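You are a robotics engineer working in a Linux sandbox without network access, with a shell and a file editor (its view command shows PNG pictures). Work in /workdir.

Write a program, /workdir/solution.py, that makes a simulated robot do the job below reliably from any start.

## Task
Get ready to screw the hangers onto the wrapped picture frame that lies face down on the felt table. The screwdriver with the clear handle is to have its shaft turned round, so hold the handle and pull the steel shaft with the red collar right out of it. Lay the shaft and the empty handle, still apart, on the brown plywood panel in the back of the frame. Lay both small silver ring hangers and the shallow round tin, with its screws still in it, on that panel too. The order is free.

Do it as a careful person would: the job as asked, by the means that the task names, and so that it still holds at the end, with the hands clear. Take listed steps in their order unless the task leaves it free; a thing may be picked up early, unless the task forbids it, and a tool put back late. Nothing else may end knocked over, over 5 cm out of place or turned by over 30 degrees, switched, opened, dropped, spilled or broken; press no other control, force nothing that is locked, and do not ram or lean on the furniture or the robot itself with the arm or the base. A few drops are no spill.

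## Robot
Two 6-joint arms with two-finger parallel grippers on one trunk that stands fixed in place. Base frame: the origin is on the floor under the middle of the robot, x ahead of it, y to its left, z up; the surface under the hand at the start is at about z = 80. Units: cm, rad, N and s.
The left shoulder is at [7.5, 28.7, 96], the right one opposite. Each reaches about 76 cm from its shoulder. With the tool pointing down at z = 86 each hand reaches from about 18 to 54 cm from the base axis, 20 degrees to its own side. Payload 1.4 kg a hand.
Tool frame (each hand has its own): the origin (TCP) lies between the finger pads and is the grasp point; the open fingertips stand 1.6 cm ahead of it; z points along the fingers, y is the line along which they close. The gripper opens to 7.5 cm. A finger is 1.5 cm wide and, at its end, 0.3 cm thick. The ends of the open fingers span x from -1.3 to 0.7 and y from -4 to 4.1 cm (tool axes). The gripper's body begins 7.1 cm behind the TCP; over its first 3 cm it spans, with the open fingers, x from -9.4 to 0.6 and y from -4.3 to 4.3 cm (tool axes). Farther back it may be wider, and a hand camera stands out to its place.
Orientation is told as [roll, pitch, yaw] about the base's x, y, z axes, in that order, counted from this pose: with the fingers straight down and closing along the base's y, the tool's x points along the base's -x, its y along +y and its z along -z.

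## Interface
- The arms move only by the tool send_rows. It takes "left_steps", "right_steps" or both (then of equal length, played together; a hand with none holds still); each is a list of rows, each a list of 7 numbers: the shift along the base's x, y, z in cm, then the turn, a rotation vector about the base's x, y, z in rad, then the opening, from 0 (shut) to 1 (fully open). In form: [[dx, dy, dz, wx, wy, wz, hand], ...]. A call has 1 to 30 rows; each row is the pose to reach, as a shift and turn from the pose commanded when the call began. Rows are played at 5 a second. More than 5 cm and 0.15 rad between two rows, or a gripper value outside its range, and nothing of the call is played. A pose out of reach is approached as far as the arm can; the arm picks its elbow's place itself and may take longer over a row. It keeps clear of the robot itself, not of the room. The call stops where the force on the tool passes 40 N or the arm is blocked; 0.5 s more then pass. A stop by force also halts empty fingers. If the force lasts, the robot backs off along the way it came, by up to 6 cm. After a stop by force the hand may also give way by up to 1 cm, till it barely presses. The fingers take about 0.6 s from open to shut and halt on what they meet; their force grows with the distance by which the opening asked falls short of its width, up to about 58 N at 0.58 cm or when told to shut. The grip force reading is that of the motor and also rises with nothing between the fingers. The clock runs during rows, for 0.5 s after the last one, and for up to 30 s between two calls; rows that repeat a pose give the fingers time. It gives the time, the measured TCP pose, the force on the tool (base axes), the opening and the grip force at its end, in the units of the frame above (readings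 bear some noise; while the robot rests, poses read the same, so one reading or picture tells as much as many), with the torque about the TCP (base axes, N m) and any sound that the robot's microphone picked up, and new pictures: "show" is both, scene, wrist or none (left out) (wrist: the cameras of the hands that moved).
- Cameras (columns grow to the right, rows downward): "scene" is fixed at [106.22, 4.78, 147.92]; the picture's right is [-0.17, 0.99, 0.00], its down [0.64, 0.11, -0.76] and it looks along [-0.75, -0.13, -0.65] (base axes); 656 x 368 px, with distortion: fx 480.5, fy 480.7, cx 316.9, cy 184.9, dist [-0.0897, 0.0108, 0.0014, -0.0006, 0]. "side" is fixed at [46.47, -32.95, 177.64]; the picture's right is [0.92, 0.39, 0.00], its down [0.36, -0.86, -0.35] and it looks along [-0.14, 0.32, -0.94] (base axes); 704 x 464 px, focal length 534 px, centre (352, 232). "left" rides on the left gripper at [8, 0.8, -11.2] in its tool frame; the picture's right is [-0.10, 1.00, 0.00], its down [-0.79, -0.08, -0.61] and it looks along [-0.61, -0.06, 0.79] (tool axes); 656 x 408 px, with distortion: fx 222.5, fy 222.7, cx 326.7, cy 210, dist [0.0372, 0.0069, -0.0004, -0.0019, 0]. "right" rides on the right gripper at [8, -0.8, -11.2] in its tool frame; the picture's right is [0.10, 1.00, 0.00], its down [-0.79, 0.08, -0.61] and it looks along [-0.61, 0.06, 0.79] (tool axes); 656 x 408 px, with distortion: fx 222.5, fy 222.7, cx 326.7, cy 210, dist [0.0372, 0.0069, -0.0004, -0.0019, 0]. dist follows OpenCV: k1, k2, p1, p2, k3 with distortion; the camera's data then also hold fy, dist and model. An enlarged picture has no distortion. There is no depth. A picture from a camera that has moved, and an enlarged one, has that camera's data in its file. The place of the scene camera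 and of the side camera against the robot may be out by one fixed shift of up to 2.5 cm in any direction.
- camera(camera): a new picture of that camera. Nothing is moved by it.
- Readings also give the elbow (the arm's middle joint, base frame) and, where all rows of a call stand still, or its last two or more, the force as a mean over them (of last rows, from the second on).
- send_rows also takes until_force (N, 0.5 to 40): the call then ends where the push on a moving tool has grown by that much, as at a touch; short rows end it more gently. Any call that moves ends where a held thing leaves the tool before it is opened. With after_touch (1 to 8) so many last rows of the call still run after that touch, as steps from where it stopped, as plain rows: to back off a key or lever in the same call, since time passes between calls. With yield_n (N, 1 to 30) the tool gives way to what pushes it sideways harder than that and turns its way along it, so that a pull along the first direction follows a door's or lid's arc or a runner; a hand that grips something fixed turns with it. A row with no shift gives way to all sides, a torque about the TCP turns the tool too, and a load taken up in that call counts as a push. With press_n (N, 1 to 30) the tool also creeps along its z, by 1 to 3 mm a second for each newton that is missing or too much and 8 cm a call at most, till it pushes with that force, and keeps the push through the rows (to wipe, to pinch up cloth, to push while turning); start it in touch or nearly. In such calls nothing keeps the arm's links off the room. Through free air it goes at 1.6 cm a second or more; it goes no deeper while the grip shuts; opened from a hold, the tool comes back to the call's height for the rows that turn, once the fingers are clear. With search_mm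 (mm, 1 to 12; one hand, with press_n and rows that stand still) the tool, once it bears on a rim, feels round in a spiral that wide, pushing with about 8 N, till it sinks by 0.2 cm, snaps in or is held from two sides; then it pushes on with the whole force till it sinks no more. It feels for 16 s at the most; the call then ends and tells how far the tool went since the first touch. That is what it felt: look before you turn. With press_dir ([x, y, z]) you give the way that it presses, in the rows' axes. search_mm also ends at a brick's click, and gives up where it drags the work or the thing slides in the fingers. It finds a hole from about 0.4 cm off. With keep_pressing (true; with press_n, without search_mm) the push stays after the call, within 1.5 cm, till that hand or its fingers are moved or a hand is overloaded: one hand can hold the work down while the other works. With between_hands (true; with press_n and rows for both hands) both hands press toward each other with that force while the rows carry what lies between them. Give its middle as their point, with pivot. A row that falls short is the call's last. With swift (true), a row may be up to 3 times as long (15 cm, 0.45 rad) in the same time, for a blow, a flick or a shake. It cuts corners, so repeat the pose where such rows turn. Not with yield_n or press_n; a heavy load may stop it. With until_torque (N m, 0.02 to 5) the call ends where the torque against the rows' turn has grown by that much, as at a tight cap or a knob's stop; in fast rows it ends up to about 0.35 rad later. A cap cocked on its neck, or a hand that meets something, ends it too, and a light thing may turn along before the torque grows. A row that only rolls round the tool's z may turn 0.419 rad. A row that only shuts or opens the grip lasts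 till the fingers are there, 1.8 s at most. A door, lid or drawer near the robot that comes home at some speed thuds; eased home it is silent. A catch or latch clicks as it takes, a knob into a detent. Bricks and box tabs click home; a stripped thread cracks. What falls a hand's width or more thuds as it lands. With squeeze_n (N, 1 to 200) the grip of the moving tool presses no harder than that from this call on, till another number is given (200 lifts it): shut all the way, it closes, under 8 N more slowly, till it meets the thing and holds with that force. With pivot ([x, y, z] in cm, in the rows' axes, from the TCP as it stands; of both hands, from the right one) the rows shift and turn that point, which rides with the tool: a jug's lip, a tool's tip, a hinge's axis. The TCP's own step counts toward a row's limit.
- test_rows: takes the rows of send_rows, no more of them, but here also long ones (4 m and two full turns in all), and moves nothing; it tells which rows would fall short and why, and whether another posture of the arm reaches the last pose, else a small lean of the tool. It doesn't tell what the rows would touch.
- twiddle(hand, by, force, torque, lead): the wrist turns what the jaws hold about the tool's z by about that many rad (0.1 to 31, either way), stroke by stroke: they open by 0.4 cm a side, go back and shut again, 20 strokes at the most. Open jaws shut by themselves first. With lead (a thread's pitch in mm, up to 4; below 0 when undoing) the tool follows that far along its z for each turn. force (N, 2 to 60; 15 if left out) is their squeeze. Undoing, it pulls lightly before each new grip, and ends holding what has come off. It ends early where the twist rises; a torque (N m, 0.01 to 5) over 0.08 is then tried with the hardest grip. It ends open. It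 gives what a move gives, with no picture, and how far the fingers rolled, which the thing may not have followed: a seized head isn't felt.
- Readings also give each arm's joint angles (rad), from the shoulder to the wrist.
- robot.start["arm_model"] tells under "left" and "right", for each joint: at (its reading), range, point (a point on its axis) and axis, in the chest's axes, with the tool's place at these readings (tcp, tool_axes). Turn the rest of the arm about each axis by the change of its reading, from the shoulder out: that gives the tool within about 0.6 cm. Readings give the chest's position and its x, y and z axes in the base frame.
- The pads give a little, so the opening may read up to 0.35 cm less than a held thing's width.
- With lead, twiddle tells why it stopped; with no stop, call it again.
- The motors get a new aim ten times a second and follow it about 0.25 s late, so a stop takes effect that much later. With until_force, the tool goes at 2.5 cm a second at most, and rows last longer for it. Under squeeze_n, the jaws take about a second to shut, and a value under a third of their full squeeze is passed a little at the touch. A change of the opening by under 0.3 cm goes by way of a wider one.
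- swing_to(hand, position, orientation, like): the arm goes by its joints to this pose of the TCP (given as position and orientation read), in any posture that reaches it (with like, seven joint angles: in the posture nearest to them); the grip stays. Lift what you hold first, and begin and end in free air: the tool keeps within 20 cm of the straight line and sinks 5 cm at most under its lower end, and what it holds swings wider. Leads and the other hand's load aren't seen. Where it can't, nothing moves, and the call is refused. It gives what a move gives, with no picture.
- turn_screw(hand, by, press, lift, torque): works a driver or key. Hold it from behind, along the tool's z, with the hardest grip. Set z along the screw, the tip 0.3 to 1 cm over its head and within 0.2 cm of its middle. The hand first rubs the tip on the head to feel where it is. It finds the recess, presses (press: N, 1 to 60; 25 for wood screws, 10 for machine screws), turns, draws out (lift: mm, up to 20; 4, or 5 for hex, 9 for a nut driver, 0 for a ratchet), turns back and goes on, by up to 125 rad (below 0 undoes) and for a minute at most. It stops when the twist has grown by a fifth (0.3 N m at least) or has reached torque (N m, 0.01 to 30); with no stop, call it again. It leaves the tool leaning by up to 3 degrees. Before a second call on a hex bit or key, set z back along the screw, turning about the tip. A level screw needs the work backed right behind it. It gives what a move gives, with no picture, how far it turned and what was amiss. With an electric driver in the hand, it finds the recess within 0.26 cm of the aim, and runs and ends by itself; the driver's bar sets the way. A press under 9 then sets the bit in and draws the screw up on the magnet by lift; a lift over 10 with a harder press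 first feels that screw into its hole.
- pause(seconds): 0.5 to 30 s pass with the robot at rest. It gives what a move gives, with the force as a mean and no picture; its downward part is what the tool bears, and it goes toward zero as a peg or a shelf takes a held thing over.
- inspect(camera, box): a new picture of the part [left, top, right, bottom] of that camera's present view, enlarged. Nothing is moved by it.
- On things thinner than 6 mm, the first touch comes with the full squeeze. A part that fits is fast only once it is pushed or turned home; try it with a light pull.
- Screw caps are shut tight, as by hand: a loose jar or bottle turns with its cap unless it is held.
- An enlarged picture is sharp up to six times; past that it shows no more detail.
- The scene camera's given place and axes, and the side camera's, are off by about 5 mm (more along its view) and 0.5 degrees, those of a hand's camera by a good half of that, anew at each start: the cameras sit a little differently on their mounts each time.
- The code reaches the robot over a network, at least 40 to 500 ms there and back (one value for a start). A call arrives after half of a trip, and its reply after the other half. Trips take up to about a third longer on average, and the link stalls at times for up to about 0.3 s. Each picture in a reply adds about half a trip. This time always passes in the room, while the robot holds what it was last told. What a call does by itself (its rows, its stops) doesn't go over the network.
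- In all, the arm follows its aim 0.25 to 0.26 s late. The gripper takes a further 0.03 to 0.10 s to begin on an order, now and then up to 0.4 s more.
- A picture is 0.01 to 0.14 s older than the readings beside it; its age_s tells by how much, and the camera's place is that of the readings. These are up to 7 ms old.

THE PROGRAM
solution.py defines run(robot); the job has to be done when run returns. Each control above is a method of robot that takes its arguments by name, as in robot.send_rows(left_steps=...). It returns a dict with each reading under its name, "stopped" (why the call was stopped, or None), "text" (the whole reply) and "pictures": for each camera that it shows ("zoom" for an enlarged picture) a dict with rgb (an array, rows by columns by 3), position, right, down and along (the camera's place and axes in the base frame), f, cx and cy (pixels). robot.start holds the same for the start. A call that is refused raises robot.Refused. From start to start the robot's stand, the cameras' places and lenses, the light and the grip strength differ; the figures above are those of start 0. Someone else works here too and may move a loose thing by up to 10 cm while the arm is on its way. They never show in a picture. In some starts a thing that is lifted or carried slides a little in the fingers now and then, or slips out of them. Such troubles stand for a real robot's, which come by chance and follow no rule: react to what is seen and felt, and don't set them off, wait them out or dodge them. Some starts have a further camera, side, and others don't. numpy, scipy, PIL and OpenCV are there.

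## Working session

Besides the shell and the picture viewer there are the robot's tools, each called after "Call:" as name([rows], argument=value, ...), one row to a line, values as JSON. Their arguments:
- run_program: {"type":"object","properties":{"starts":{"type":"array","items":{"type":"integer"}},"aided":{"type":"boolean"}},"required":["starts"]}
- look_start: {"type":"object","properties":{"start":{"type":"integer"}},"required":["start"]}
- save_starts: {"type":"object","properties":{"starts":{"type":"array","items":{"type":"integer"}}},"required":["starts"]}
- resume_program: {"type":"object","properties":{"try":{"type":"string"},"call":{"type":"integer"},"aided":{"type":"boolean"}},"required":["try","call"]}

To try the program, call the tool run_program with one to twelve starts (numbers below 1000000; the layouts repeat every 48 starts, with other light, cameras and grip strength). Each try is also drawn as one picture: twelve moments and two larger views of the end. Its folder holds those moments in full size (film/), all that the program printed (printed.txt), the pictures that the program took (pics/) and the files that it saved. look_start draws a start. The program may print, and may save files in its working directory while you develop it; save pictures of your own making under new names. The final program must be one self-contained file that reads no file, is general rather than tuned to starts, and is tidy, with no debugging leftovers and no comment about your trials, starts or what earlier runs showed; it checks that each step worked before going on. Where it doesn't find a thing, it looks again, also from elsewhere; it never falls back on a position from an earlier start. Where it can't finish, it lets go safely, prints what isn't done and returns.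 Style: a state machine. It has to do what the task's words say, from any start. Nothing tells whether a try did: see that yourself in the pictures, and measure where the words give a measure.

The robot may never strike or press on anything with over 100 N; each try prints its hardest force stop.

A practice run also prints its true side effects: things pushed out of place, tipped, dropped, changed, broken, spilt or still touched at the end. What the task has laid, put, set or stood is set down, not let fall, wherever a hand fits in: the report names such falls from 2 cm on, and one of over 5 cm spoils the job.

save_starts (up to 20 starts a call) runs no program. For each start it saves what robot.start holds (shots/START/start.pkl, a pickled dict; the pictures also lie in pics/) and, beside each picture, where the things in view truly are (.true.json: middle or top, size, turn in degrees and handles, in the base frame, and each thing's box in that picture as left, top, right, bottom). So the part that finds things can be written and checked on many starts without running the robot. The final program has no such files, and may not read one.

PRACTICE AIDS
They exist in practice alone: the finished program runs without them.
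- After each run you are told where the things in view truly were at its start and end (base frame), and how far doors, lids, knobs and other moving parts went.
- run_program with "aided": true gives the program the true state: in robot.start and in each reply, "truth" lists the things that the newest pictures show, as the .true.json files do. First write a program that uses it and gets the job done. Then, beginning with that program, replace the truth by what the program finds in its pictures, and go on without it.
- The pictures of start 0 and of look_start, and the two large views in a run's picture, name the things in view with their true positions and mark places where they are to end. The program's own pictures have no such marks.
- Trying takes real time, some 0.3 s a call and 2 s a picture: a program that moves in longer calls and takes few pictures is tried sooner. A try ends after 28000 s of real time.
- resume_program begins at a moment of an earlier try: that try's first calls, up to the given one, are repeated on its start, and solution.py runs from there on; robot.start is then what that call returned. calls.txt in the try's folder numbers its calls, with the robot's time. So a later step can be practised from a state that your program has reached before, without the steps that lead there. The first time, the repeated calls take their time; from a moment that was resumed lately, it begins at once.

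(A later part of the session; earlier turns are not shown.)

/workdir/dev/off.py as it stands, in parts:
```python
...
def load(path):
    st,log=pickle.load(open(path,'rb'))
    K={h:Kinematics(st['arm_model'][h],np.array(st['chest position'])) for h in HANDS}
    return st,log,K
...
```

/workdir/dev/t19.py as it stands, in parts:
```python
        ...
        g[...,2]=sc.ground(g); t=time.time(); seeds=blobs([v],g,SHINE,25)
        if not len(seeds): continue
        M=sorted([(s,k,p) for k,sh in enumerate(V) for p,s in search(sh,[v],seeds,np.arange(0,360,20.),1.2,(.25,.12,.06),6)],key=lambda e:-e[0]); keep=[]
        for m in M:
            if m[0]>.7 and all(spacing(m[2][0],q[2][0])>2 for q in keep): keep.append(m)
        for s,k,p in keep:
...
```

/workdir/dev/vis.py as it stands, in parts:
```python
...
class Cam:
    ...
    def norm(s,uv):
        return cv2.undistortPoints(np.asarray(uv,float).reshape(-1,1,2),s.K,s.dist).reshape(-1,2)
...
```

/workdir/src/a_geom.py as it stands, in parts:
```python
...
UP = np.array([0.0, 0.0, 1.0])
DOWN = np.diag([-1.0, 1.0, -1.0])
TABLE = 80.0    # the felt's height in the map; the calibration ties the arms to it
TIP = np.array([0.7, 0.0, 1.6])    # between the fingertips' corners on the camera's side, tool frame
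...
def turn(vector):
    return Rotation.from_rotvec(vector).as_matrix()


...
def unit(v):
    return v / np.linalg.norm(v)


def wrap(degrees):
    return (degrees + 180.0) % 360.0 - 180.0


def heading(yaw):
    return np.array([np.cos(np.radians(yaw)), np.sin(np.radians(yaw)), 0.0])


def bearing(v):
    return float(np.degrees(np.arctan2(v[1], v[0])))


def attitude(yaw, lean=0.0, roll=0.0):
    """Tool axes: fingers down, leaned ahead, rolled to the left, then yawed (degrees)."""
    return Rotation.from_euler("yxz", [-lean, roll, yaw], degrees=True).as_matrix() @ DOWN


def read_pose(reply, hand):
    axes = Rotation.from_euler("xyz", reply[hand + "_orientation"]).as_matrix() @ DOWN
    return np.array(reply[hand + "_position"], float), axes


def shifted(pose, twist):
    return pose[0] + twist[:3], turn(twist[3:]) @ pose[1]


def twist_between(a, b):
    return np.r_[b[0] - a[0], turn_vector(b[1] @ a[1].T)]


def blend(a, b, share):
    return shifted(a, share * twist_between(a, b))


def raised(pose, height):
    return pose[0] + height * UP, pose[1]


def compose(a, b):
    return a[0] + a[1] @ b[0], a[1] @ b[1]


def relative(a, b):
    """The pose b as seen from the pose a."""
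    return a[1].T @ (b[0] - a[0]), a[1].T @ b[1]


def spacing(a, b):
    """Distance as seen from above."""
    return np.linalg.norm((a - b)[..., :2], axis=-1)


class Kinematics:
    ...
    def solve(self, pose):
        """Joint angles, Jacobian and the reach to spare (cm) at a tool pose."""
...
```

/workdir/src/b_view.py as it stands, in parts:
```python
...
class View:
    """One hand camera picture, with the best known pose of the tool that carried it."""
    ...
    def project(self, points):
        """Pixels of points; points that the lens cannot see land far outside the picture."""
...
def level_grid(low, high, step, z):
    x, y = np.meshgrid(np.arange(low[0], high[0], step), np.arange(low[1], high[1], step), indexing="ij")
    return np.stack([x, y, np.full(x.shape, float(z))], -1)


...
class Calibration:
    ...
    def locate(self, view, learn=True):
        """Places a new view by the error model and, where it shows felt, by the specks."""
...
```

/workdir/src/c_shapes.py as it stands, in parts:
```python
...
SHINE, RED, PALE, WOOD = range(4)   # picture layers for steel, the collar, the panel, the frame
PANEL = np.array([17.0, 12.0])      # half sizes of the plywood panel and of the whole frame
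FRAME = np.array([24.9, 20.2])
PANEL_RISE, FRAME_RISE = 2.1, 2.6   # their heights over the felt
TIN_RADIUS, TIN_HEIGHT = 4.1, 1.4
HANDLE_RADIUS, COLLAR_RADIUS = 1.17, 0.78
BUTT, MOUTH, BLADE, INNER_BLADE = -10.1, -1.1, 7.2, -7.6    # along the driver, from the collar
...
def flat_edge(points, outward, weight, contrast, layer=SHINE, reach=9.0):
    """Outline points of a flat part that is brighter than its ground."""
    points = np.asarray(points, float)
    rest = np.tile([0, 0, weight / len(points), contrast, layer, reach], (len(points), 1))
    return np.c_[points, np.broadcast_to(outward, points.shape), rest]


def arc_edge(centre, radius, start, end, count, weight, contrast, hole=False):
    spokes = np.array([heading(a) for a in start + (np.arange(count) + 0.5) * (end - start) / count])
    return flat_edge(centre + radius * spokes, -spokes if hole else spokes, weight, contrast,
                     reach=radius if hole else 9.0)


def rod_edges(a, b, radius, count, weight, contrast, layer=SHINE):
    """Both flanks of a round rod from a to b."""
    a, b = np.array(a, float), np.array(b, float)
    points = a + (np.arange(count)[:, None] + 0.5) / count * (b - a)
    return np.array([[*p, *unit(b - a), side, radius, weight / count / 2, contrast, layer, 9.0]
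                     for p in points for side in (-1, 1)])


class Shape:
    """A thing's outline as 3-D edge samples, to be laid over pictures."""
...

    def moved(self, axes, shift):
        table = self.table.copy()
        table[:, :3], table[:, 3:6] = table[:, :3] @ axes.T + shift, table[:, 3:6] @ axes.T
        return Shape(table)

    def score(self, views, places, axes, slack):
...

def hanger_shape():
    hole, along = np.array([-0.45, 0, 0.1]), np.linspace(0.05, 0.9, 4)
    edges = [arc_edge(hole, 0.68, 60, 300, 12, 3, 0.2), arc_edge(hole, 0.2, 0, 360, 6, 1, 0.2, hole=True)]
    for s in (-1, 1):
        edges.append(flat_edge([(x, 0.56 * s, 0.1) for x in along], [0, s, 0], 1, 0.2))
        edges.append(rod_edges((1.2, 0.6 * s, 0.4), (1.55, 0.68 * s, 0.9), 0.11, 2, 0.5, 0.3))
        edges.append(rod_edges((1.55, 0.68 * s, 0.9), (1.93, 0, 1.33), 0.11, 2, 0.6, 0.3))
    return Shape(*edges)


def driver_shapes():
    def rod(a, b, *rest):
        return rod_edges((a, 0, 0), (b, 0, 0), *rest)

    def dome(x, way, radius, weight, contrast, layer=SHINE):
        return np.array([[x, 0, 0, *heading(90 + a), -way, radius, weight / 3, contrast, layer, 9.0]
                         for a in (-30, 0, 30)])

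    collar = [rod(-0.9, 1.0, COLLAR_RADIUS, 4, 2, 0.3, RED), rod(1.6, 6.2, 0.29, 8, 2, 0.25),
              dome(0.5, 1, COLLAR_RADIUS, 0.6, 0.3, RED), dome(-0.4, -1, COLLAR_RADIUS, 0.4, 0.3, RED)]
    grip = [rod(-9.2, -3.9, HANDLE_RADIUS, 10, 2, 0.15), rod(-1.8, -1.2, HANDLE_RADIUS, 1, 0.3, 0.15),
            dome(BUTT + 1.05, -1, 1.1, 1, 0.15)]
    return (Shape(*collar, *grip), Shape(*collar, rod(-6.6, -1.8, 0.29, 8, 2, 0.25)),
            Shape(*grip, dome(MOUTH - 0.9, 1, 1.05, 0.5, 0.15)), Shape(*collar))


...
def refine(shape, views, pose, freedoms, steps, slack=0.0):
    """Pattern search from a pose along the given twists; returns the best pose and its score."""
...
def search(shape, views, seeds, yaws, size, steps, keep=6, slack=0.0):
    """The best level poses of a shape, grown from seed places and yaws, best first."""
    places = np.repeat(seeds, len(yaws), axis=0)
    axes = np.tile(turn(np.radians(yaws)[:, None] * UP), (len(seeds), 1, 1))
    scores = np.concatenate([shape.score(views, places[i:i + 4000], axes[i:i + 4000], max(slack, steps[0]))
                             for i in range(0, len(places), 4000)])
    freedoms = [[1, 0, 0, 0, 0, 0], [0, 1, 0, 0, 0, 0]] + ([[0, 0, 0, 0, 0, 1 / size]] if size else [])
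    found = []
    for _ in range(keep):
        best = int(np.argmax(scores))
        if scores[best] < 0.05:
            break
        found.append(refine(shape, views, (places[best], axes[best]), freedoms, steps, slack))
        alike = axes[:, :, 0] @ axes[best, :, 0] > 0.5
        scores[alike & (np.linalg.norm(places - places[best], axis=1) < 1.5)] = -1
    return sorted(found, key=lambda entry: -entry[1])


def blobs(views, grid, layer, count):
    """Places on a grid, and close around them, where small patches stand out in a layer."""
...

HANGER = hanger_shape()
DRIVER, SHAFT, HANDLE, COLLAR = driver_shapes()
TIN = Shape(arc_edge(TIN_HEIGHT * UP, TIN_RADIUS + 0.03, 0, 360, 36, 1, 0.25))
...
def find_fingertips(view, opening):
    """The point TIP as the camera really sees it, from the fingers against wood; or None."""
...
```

```bash
cd /workdir && cp -r src /tmp/src_v1 && python - <<'E'
import re
p='src/c_shapes.py'; s=open(p).read()
s=s.replace('''    def moved(self, axes, shift):
        table = self.table.copy()
        table[:, :3], table[:, 3:6] = table[:, :3] @ axes.T + shift, table[:, 3:6] @ axes.T
        return Shape(table)
''','''    def lying(self, up, length):
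        """The shape at rest on z = 0 with this side up, centred, and with its length along x."""
        up = unit(np.array(up, float))
        across = unit(np.cross(up, length))
        axes = np.array([np.cross(across, up), across, up])
        points, ways = self.table[:, :3] @ axes.T, self.table[:, 3:6] @ axes.T
        low, high = points.min(axis=0), points.max(axis=0)
        return Shape(np.c_[points - np.r_[(low + high)[:2] / 2, low[2] - 0.1], ways, self.table[:, 6:]])
''')
a=s.index('def hanger_shape'); b=s.index('def driver_shapes')
s=s[:a]+'''def hanger_shapes():
    """The hanger's ring stands at a fixed angle: it rests on its plate, its ring, its ends or a side."""
    hole, along = np.array([-0.45, 0, 0.1]), np.linspace(0.05, 0.9, 4)
    edges = [arc_edge(hole, 0.68, 60, 300, 12, 3, 0.2), arc_edge(hole, 0.2, 0, 360, 6, 0.7, 0.2, hole=True)]
    for s in (-1, 1):
        edges.append(flat_edge([(x, 0.56 * s, 0.1) for x in along], [0, s, 0], 1, 0.2))
        edges.append(rod_edges((1.1, 0.6 * s, 0.26), (1.55, 0.68 * s, 0.9), 0.11, 3, 0.8, 0.3))
        edges.append(rod_edges((1.55, 0.68 * s, 0.9), (1.93, 0, 1.33), 0.11, 3, 0.9, 0.3))
    ups = (0, 0, 1), (-0.79, 0, 0.61), (0.37, 0, -0.93), (0, 1, 0.13), (0, -1, 0.13)
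    return [Shape(*edges).lying(up, (0.93, 0, 0.37)) for up in ups]


'''+s[b:]
s=s.replace("HANGER = hanger_shape()","HANGERS = hanger_shapes()")
s=s.replace('''    places = np.repeat(seeds, len(yaws), axis=0)
''','''    if not len(seeds):
        return []
    places = np.repeat(seeds, len(yaws), axis=0)
''')
open(p,'w').write(s)
E
cat > src/d_arm.py <<'E'


# ---------------------------------------------------------------- the arms

FULL_OPENING = 7.5
FRICTION = np.array([3, 9, 7, 6, 7, 6]) * 1e-3    # rad by which each joint trails its command


class Link:
    """The robot and its latest readings."""

    def __init__(self, robot):
        self.robot, self.readings = robot, robot.start

    def send(self, **arguments):
        """Plays rows; returns what kept them from their end, or None."""
        self.readings = self.robot.send_rows(**arguments)
        return self.readings["stopped"] or ("out of reach" if "out of reach" in self.readings["text"] else None)


class Arm:
    """One arm. Its poses are those of the point TIP, in the frame of the felt's map."""

    def __init__(self, link, hand, calibration):
        self.link, self.hand, self.calibration = link, hand, calibration
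        self.kinematics = calibration.kinematics[hand]
        self.tip = TIP
        self.bias = np.zeros(6)
        self.lag = np.zeros(6)
        self.opening = FULL_OPENING
        self.load = None

    @property
    def reading(self):
        return read_pose(self.link.readings, self.hand)

    @property
    def width(self):
        return self.link.readings[self.hand + "_grip_width"]

    def pose(self):
        p, axes = shifted(self.reading, self.calibration.error(self.hand, self.reading) + self.bias)
        return p + axes @ self.tip, axes

    def reading_for(self, pose):
        tool = reading = pose[0] - pose[1] @ self.tip, pose[1]
        for _ in range(3):
            reading = shifted(tool, -self.calibration.error(self.hand, reading) - self.bias)
        return reading

    def reaches(self, pose, spare=1.0):
        return self.kinematics.reaches(self.reading_for(pose), spare)

    def within_reach(self, pose):
        """The pose, drawn in toward the shoulder as far as the arm's length demands."""
        short = max(0.0, 0.5 - self.kinematics.solve(self.reading_for(pose))[2])
        return pose[0] - 1.2 * short * heading(bearing(pose[0] - self.kinematics.base)), pose[1]

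    def send(self, rows, **options):
        return self.link.send(**{self.hand + "_steps": rows}, **options)

    def move(self, *waypoints, speed=3.0):
        """Goes through the poses in straight lines; returns what stopped it, or None.

        Each row leads the wanted pose by the joints' friction, in the way that they turn.
        What a sliding joint then still lacks is mostly sag, and is made up in the next move.
        """
        path, last = [], self.reading
        for goal in map(self.reading_for, waypoints):
            way = twist_between(last, goal)
            count = int(np.ceil(max(np.linalg.norm(way[:3]) / speed,
                                    np.linalg.norm(way[3:]) / min(0.11, 0.06 * speed), 0.1)))
            path += [blend(last, goal, (k + 1) / count) for k in range(count)]
            last = goal
        for first in range(0, len(path), 29):
            angles, jacobian, _ = self.kinematics.solve(self.reading)
            origin, lag, rows = shifted(self.reading, jacobian @ self.lag), self.lag, []
            for pose in path[first:first + 29]:
                before, (angles, jacobian, _) = angles, self.kinematics.solve(pose)
                lag = np.clip(lag + 6 * (angles - before), np.minimum(lag, -FRICTION), np.maximum(lag, FRICTION))
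                rows.append([*twist_between(origin, shifted(pose, jacobian @ lag)), self.opening / FULL_OPENING])
            stop = self.send(np.array(rows + rows[-1:]).tolist())
            if stop:
                self.lag = np.zeros(6)
                return stop
            lack = angles - self.kinematics.solve(self.reading)[0]
            self.lag = np.clip(lag + np.where(np.abs(lag) < FRICTION, 1.0, 0.4) * lack,
                               -1.6 * FRICTION, 1.6 * FRICTION)
        return None

    def settle(self, pose, within, heed=(1, 1, 1)):
        """Closes in on a nearby pose; returns the error that is left, weighted per axis."""
        for retries in (2, 1, 0):
            error = np.linalg.norm((self.pose()[0] - pose[0]) * heed)
            if error < within or not retries:
                return error
            self.move(pose, speed=1.0)

    def withdraw(self, distance):
        """Draws the hand back along its fingers."""
        place, axes = self.pose()
        self.move((place - distance * axes[:, 2], axes), speed=1.5)

    def grip(self, opening, squeeze=200, steps=1):
        """Sets the fingers' opening (cm), in several steps where it is to be gentle."""
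        widths = [*np.linspace(self.width, opening, steps + 1)[1:], opening, opening]
        self.opening = opening
        self.send([[0.0] * 6 + [float(np.clip(w / FULL_OPENING, 0, 1))] for w in widths], squeeze_n=squeeze)
        return self.width

    def has_load(self):
        return self.load is not None and self.load.thing.kind.fits(self.width)

    def view_of(self, picture):
        return View(picture, self.hand, self.reading, self.width)

    def picture(self):
        return self.view_of(self.link.robot.camera(camera=self.hand)["pictures"][self.hand])

    def look(self, learn=True):
        """A new, placed picture from this hand; the felt in it also corrects the hand's pose."""
        view = self.picture()
        if self.calibration.locate(view, learn):
            model = shifted(self.reading, self.calibration.error(self.hand, self.reading))
            self.bias = twist_between(model, view.pose)
        else:
            self.bias = np.zeros(6)
        return view

    def measure_fingertips(self):
        """With the open fingers over wood: finds where they sit against the camera."""
        view = self.picture()
        u, v = view.project(view.pose[0] + view.pose[1] @ TIP).astype(int).tolist()
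        reply = self.link.robot.inspect(camera=self.hand, box=[u - 85, v - 45, u + 85, v + 60])
        seen = find_fingertips(self.view_of(reply["pictures"]["zoom"]), self.width)
        if seen is not None and np.linalg.norm(seen - self.tip) < 0.7:
            self.tip = seen
E
cat > src/e_scene.py <<'E'


# ---------------------------------------------------------------- the things and where they lie

@dataclass
class Kind:
    """What is known of one sort of thing. Lengths run along the thing's own x."""
    name: str
    rests: list             # for each way in which it can lie: its shape, and where along it to pinch
    sure: tuple             # the score from which a match counts: anywhere, and on the plain panel
    size: float             # reach of the outline from the origin; 0 where a turn changes nothing
    layer: object           # the picture layer in which it stands out as a small patch, or None
    rise: float             # heights of the origin (above 0 for rods only) and of the top when it lies
    top: float
    discs: list             # the footprint, as (x, radius)
    pinch: tuple            # how far the fingertips stay back, to either side and over the ground
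    turns: list             # yaws of the hand against the thing, with what each costs
    opening: float
    widths: tuple           # the grip's width when it is held
    squeeze: float
    play: int               # how many of pitch, roll and height are watched while it is held
    spot: tuple             # where on the panel it is best laid

    def fits(self, width):
        return self.widths[0] < width < self.widths[1]


def rod_discs(start, end, radius):
    return [(x, radius) for x in np.linspace(start, end, int((end - start) / 1.2) + 2)]


HANDLE_DISCS = rod_discs(BUTT + 1, MOUTH - 1, 1.3)
HANGER_KIND = Kind(
    "hanger", list(zip(HANGERS, (1.15, -0.9, 0.5, 0.0, 0.0))), sure=(0.82, 0.58), size=1.2, layer=SHINE,
    rise=0.0, top=1.6, discs=rod_discs(-0.85, 0.85, 0.85), pinch=(0.25, 0.0, 0.15),
    turns=[(a + b, abs(b) / 10) for a in (0, 180) for b in (0, -15, 15, -30, 30)],
    opening=3.2, widths=(0.08, 2.2), squeeze=20, play=0, spot=(-11.0, -8.0))
TIN_KIND = Kind(
    "tin", [(TIN, 0.0)], sure=(0.66, 0.6), size=0.0, layer=None,
    rise=0.0, top=TIN_HEIGHT, discs=[(0.0, TIN_RADIUS + 0.05)], pinch=(0.3, TIN_RADIUS - 0.05, 0.35),
    turns=[(a, 0) for a in range(0, 360, 15)],
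    opening=1.8, widths=(0.05, 0.8), squeeze=200, play=3, spot=(-1.0, -5.5))
DRIVER_KIND = Kind(
    "screwdriver", [(DRIVER, -6.7)], sure=(0.66, 0.66), size=5.0, layer=RED,
    rise=1.15, top=2.35, discs=HANDLE_DISCS + rod_discs(-0.3, BLADE - 0.6, 0.8), pinch=(0.0, 0.0, 0.1),
    turns=[(0, 0)], opening=4.2, widths=(1.7, 2.7), squeeze=200, play=1, spot=(-4.0, -5.0))
HANDLE_KIND = Kind(
    "handle", [(HANDLE, -6.2)], sure=(0.9, 0.7), size=5.0, layer=None,
    rise=HANDLE_RADIUS, top=2.35, discs=HANDLE_DISCS, pinch=(0.0, 0.0, 0.1),
    turns=[(0, 0), (180, 0)], opening=4.2, widths=(1.7, 2.7), squeeze=200, play=0, spot=(-12.0, 4.0))
SHAFT_KIND = Kind(
    "shaft", [(SHAFT, 0.0)], sure=(0.68, 0.68), size=5.0, layer=RED,
    rise=COLLAR_RADIUS, top=1.6, discs=rod_discs(INNER_BLADE + 0.6, BLADE - 0.6, 0.8), pinch=(0.0, 0.0, 0.1),
    turns=[(0, 0), (180, 0)], opening=3.4, widths=(0.2, 1.9), squeeze=200, play=0, spot=(4.0, 6.0))


class Thing:
    def __init__(self, kind):
        self.kind, self.spot = kind, kind.spot
        self.pose = None        # None while it is held or missing
        self.rest = 0           # which of its kind's rests it lies in
        self.last_seen = None
        self.tries = 0

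    def discs(self, pose):
        """Centres and radii of the footprint at a pose."""
        x, radii = np.array(self.kind.discs).T
        return pose[0] + x[:, None] * pose[1][:, 0], radii

    def middle(self):
        return self.discs(self.pose)[0].mean(axis=0)

    def gap(self, points):
        centres, radii = self.discs(self.pose)
        return np.min(spacing(points[..., None, :], centres) - radii, axis=-1)


@dataclass
class Load:
    """A held thing, its pose against the hand, and the hand's pose for laying it down."""
    thing: Thing
    seat: tuple
    berth: tuple = None

    def level(self):
        """The hand's attitude, at yaw 0, in which the thing is level."""
        along, _, up = (DOWN @ self.seat[1]).T
        if self.thing.kind.rise:
            up = np.cross(along, [0, np.sign(along[0]), 0])
        lean, roll = np.degrees([np.arctan2(up[0], up[2]), np.arcsin(up[1])])
        return attitude(0, np.clip(lean, 0, 36), np.clip(roll, -10, 10))

    def body(self):
        """Rows like the gripper's: balls along a rod, or the rim of a flat underside."""
        centres, radii = self.thing.discs(self.seat)
        if self.thing.kind.rise:
            return np.c_[centres, radii, radii]
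        spokes = np.array([heading(angle) for angle in range(0, 360, 30)]) @ self.seat[1].T
        rim = (centres[:, None] + radii[:, None, None] * spokes).reshape(-1, 3)
        return np.c_[rim, np.tile([0.2, 0.0], (len(rim), 1))]

    def examine(self, view, hand):
        """Fits the seat to the holding hand's picture, as the thing may have tilted or slid there."""
        kind, pose = self.thing.kind, compose(hand, self.seat)
        shape, across = kind.rests[self.thing.rest][0], hand[1][:, 1]
        freedoms = [np.r_[np.cross(axis, pose[0] - hand[0]), axis] / 7 for axis in (across, np.cross(across, UP))]
        freedoms = (freedoms + [np.r_[0.5 * UP, 0, 0, 0]])[:kind.play]
        _, before = refine(shape, [view], pose, freedoms, (0.08, 0.04))
        pose, score = refine(shape, [view], pose, freedoms, (0.6, 0.4, 0.3, 0.2, 0.1, 0.1, 0.05))
        if score > max(before + 0.1, kind.sure[1] - 0.1):
            self.seat = relative(hand, pose)


def gripper_body(opening):
    """The gripper as rows of (place against TIP, radius, depth below that place)."""
    fingers = [(x, side * (opening / 2 + y), 1.6 - 8.2 * t, 0.1, 0.0)
               for t in (0, 0.1, 0.2, 0.35, 0.6, 1) for x in (0.7, -0.6 - 4.4 * t)
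               for y in (0, 0.35 + 3.2 * t) for side in (-1, 1)]
    rest = [(8.0, 0, -11.2, 2.0, 1.8)] + [(x, y, -7.1, 1.0, 0.0) for x in (-9, 0.6) for y in (-4.5, 0, 4.5)]
    return np.array(fingers + rest) - np.r_[TIP, 0, 0]


def body_of(arm):
    return np.vstack([gripper_body(arm.opening)] + ([arm.load.body()] if arm.load else []))


LEANS = (32, 24, 12, 0)


class Scene:
    """The frame and the things around it; plans where hands and loads can go."""

    def __init__(self, panel):
        self.panel = panel
        self.things = [Thing(kind) for kind in (DRIVER_KIND, TIN_KIND, HANGER_KIND, HANGER_KIND)]
        self.low = np.array([self.at(-FRAME[0], 0)[0] - 2, self.at(0, -FRAME[1])[1] - 42])
        self.high = self.at(*FRAME)[:2]

    def at(self, x, y, z=0.0):
        return self.panel[0] + self.panel[1] @ [x, y, z]

    def inset(self, points, half):
        """How far points lie inside a rectangle around the panel's middle."""
        return np.min(half - np.abs((points - self.panel[0]) @ self.panel[1])[..., :2], axis=-1)

    def ground(self, points, pad=0.0):
        border = np.where(self.inset(points, FRAME) > -pad, FRAME_RISE, 0.0)
        return TABLE + np.where(self.inset(points, PANEL) > pad, PANEL_RISE, border)

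    def others(self, thing):
        return [other for other in self.things if other is not thing and other.pose]

    def margin(self, thing, pose):
        """How far the thing's footprint keeps inside the panel's edge."""
        centres, radii = thing.discs(pose)
        return np.min(self.inset(centres, PANEL) - radii)

    def done(self, thing):
        return bool(thing.pose and thing.kind is not DRIVER_KIND and self.margin(thing, thing.pose) > -0.3)

    def laid(self, thing, pose):
        """The pose in which the thing comes to lie if it is put down from the given one."""
        floor = self.ground(thing.discs(pose)[0].mean(axis=0))
        return np.r_[pose[0][:2], floor + thing.kind.rise], turn(np.radians(bearing(pose[1][:, 0])) * UP)

    def track(self, thing, views):
        """Looks for the thing close to where it is thought to lie; tells whether it is there."""
        kind, (place, axes) = thing.kind, thing.pose
        seeds = place + level_grid((-1.2, -1.2), (1.21, 1.21), 0.3, 0.0).reshape(-1, 3)
        yaws = bearing(axes[:, 0]) + (np.linspace(-1, 1, 7) / kind.size * 55 if kind.size else np.zeros(1))
        return self.match(thing, views, seeds, yaws, (0.25, 0.12, 0.06, 0.03), 2, 0.17)

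    def find(self, thing, views, low, high):
        """Looks for the thing all over a rectangle of the table; tells whether it was found."""
        kind = thing.kind
        low, high = np.maximum(low, self.low), np.minimum(high, self.high)
        if np.any(high - low < 2):
            return False
        grid = level_grid(low, high, 0.5 if kind.layer is None else 0.15, 0.0)
        grid[..., 2] = self.ground(grid) + kind.rise
        seeds = grid.reshape(-1, 3) if kind.layer is None else blobs(views, grid, kind.layer, int(30 / kind.size))
        yaws = np.arange(0.0, 360.0, max(20 / kind.size, 6) if kind.size else 360)
        return self.match(thing, views, seeds, yaws, (0.25, 0.12, 0.06), 8, 0.0)

    def match(self, thing, views, seeds, yaws, steps, keep, leeway):
        """Takes the best sure match, over all rests, that does not lie on another thing."""
        kind = thing.kind
        matches = [(score + 0.05 * (rest == thing.rest), score, rest, pose)
                   for rest, (shape, _) in enumerate(kind.rests)
                   for pose, score in search(shape, views, seeds, yaws, kind.size, steps, keep)]
        for _, score, rest, pose in sorted(matches, key=lambda entry: -entry[0]):
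            centres = thing.discs(pose)[0]
            apart = all(np.mean(other.gap(centres) < 0.2) < 0.4 for other in self.others(thing))
            if apart and score > kind.sure[int(self.margin(thing, pose) > 0.5)] - leeway:
                thing.pose, thing.rest = pose, rest
                return True
        return False

    def headroom(self, pose, body, pad, ignore=None, floor=TABLE):
        """How far a body that rides with the hand stays over all that lies under it."""
        points, pads = pose[0] + body[:, :3] @ pose[1].T, body[:, 3] + pad
        below = np.maximum(self.ground(points, pads), floor)
        for other in self.others(ignore):
            top = other.pose[0][2] - other.kind.rise + other.kind.top
            below = np.where(other.gap(points) < pads, np.maximum(below, top), below)
        return np.min(points[:, 2] - body[:, 4] - below)

    def route(self, arm, goal):
        """Poses up, across and down to the goal: over the frame's height, and only just so with a load."""
        start, body, clearance = arm.pose(), body_of(arm), 1.3 if arm.load else 3.5
        way = twist_between(start, goal)
        steps = np.arange(int(max(np.linalg.norm(way[:2]) / 2, np.linalg.norm(way[3:]) / 0.1)) + 2)
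        poses = [shifted(start, share * way) for share in steps / steps[-1]]
        z = np.array([pose[0][2] for pose in poses])
        least = z + [max(0, clearance - self.headroom(pose, body, 1.4, floor=TABLE + FRAME_RISE)) for pose in poses]
        heights = np.max(least - np.abs(steps[:, None] - steps), axis=1)
        return [arm.within_reach(pose) for pose in [*map(raised, poses, heights - z), goal]]

    def holds(self, thing, arm):
        """The poses in which this arm can pinch the thing, the best first."""
        kind, (place, axes) = thing.kind, thing.pose
        back, aside, height = kind.pinch
        point, floor = place + kind.rests[thing.rest][1] * axes[:, 0], place[2] - kind.rise
        natural = bearing(point - arm.kinematics.base)
        rolls = range(-35, 36, 5) if kind.rise else [0]
        ways = [(cost + abs(wrap(yaw - natural)) / 40 + abs(roll) / 8 + (LEANS[0] - lean) / 6, yaw, lean, roll, side)
                for yaw, cost in ((bearing(axes[:, 0]) + a, cost) for a, cost in kind.turns)
                for lean in LEANS for roll in rolls for side in ((-1, 1) if aside else (0,))]
        body = gripper_body(kind.opening)
        for _, yaw, lean, roll, side in sorted(ways):
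            z = height + (kind.rise + 0.2) * abs(np.sin(np.radians(roll)))
            across = side * aside + (kind.rise - z) * np.tan(np.radians(roll))
            tip = np.r_[point[:2], floor + z] - back * heading(yaw) + across * heading(yaw + 90)
            pose = tip, attitude(yaw, lean, roll)
            if arm.reaches(pose, 1.2) and arm.reaches(raised(pose, 5), 0.5) \
                    and self.headroom(pose, body, 0.25, thing) > -0.6:
                yield pose

    def berth(self, arm, load):
        """The pose in which this arm lays its load on a free part of the panel, or None."""
        thing, level = load.thing, load.level()
        centres, radii = thing.discs(compose((np.zeros(3), level), load.seat))
        height = max(0.1, thing.kind.rise - centres[:, 2].min())
        tips = self.panel[0] + level_grid(-PANEL, PANEL, 0.75, height).reshape(-1, 3) @ self.panel[1].T
        tips = tips[spacing(tips, arm.kinematics.base) < 66]
        offsets = np.tile([0.0, -15, 15, -30, 30], len(tips))
        tips = np.repeat(tips, 5, axis=0)
        yaws = np.array([bearing(v) for v in tips - arm.kinematics.base]) + offsets
        points = tips[:, None] + centres @ turn(np.radians(yaws)[:, None] * UP).transpose(0, 2, 1)
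        gaps = [self.inset(points, PANEL)] + [other.gap(points) for other in self.others(thing)]
        room = np.min(np.min(gaps, axis=0) - radii, axis=1)
        costs = spacing(points.mean(axis=1), self.at(*thing.spot)) + 5 * np.maximum(0, 2 - room) + abs(offsets) / 20
        body = gripper_body(thing.kind.opening)
        for k in np.argsort(costs):
            pose = tips[k], turn(np.radians(yaws[k]) * UP) @ level
            if room[k] > 0.6 and arm.reaches(pose, 1.2) and self.headroom(pose, body, 0.6, thing) > -0.1:
                return pose
        return None
E
```

```text
(no output)
```

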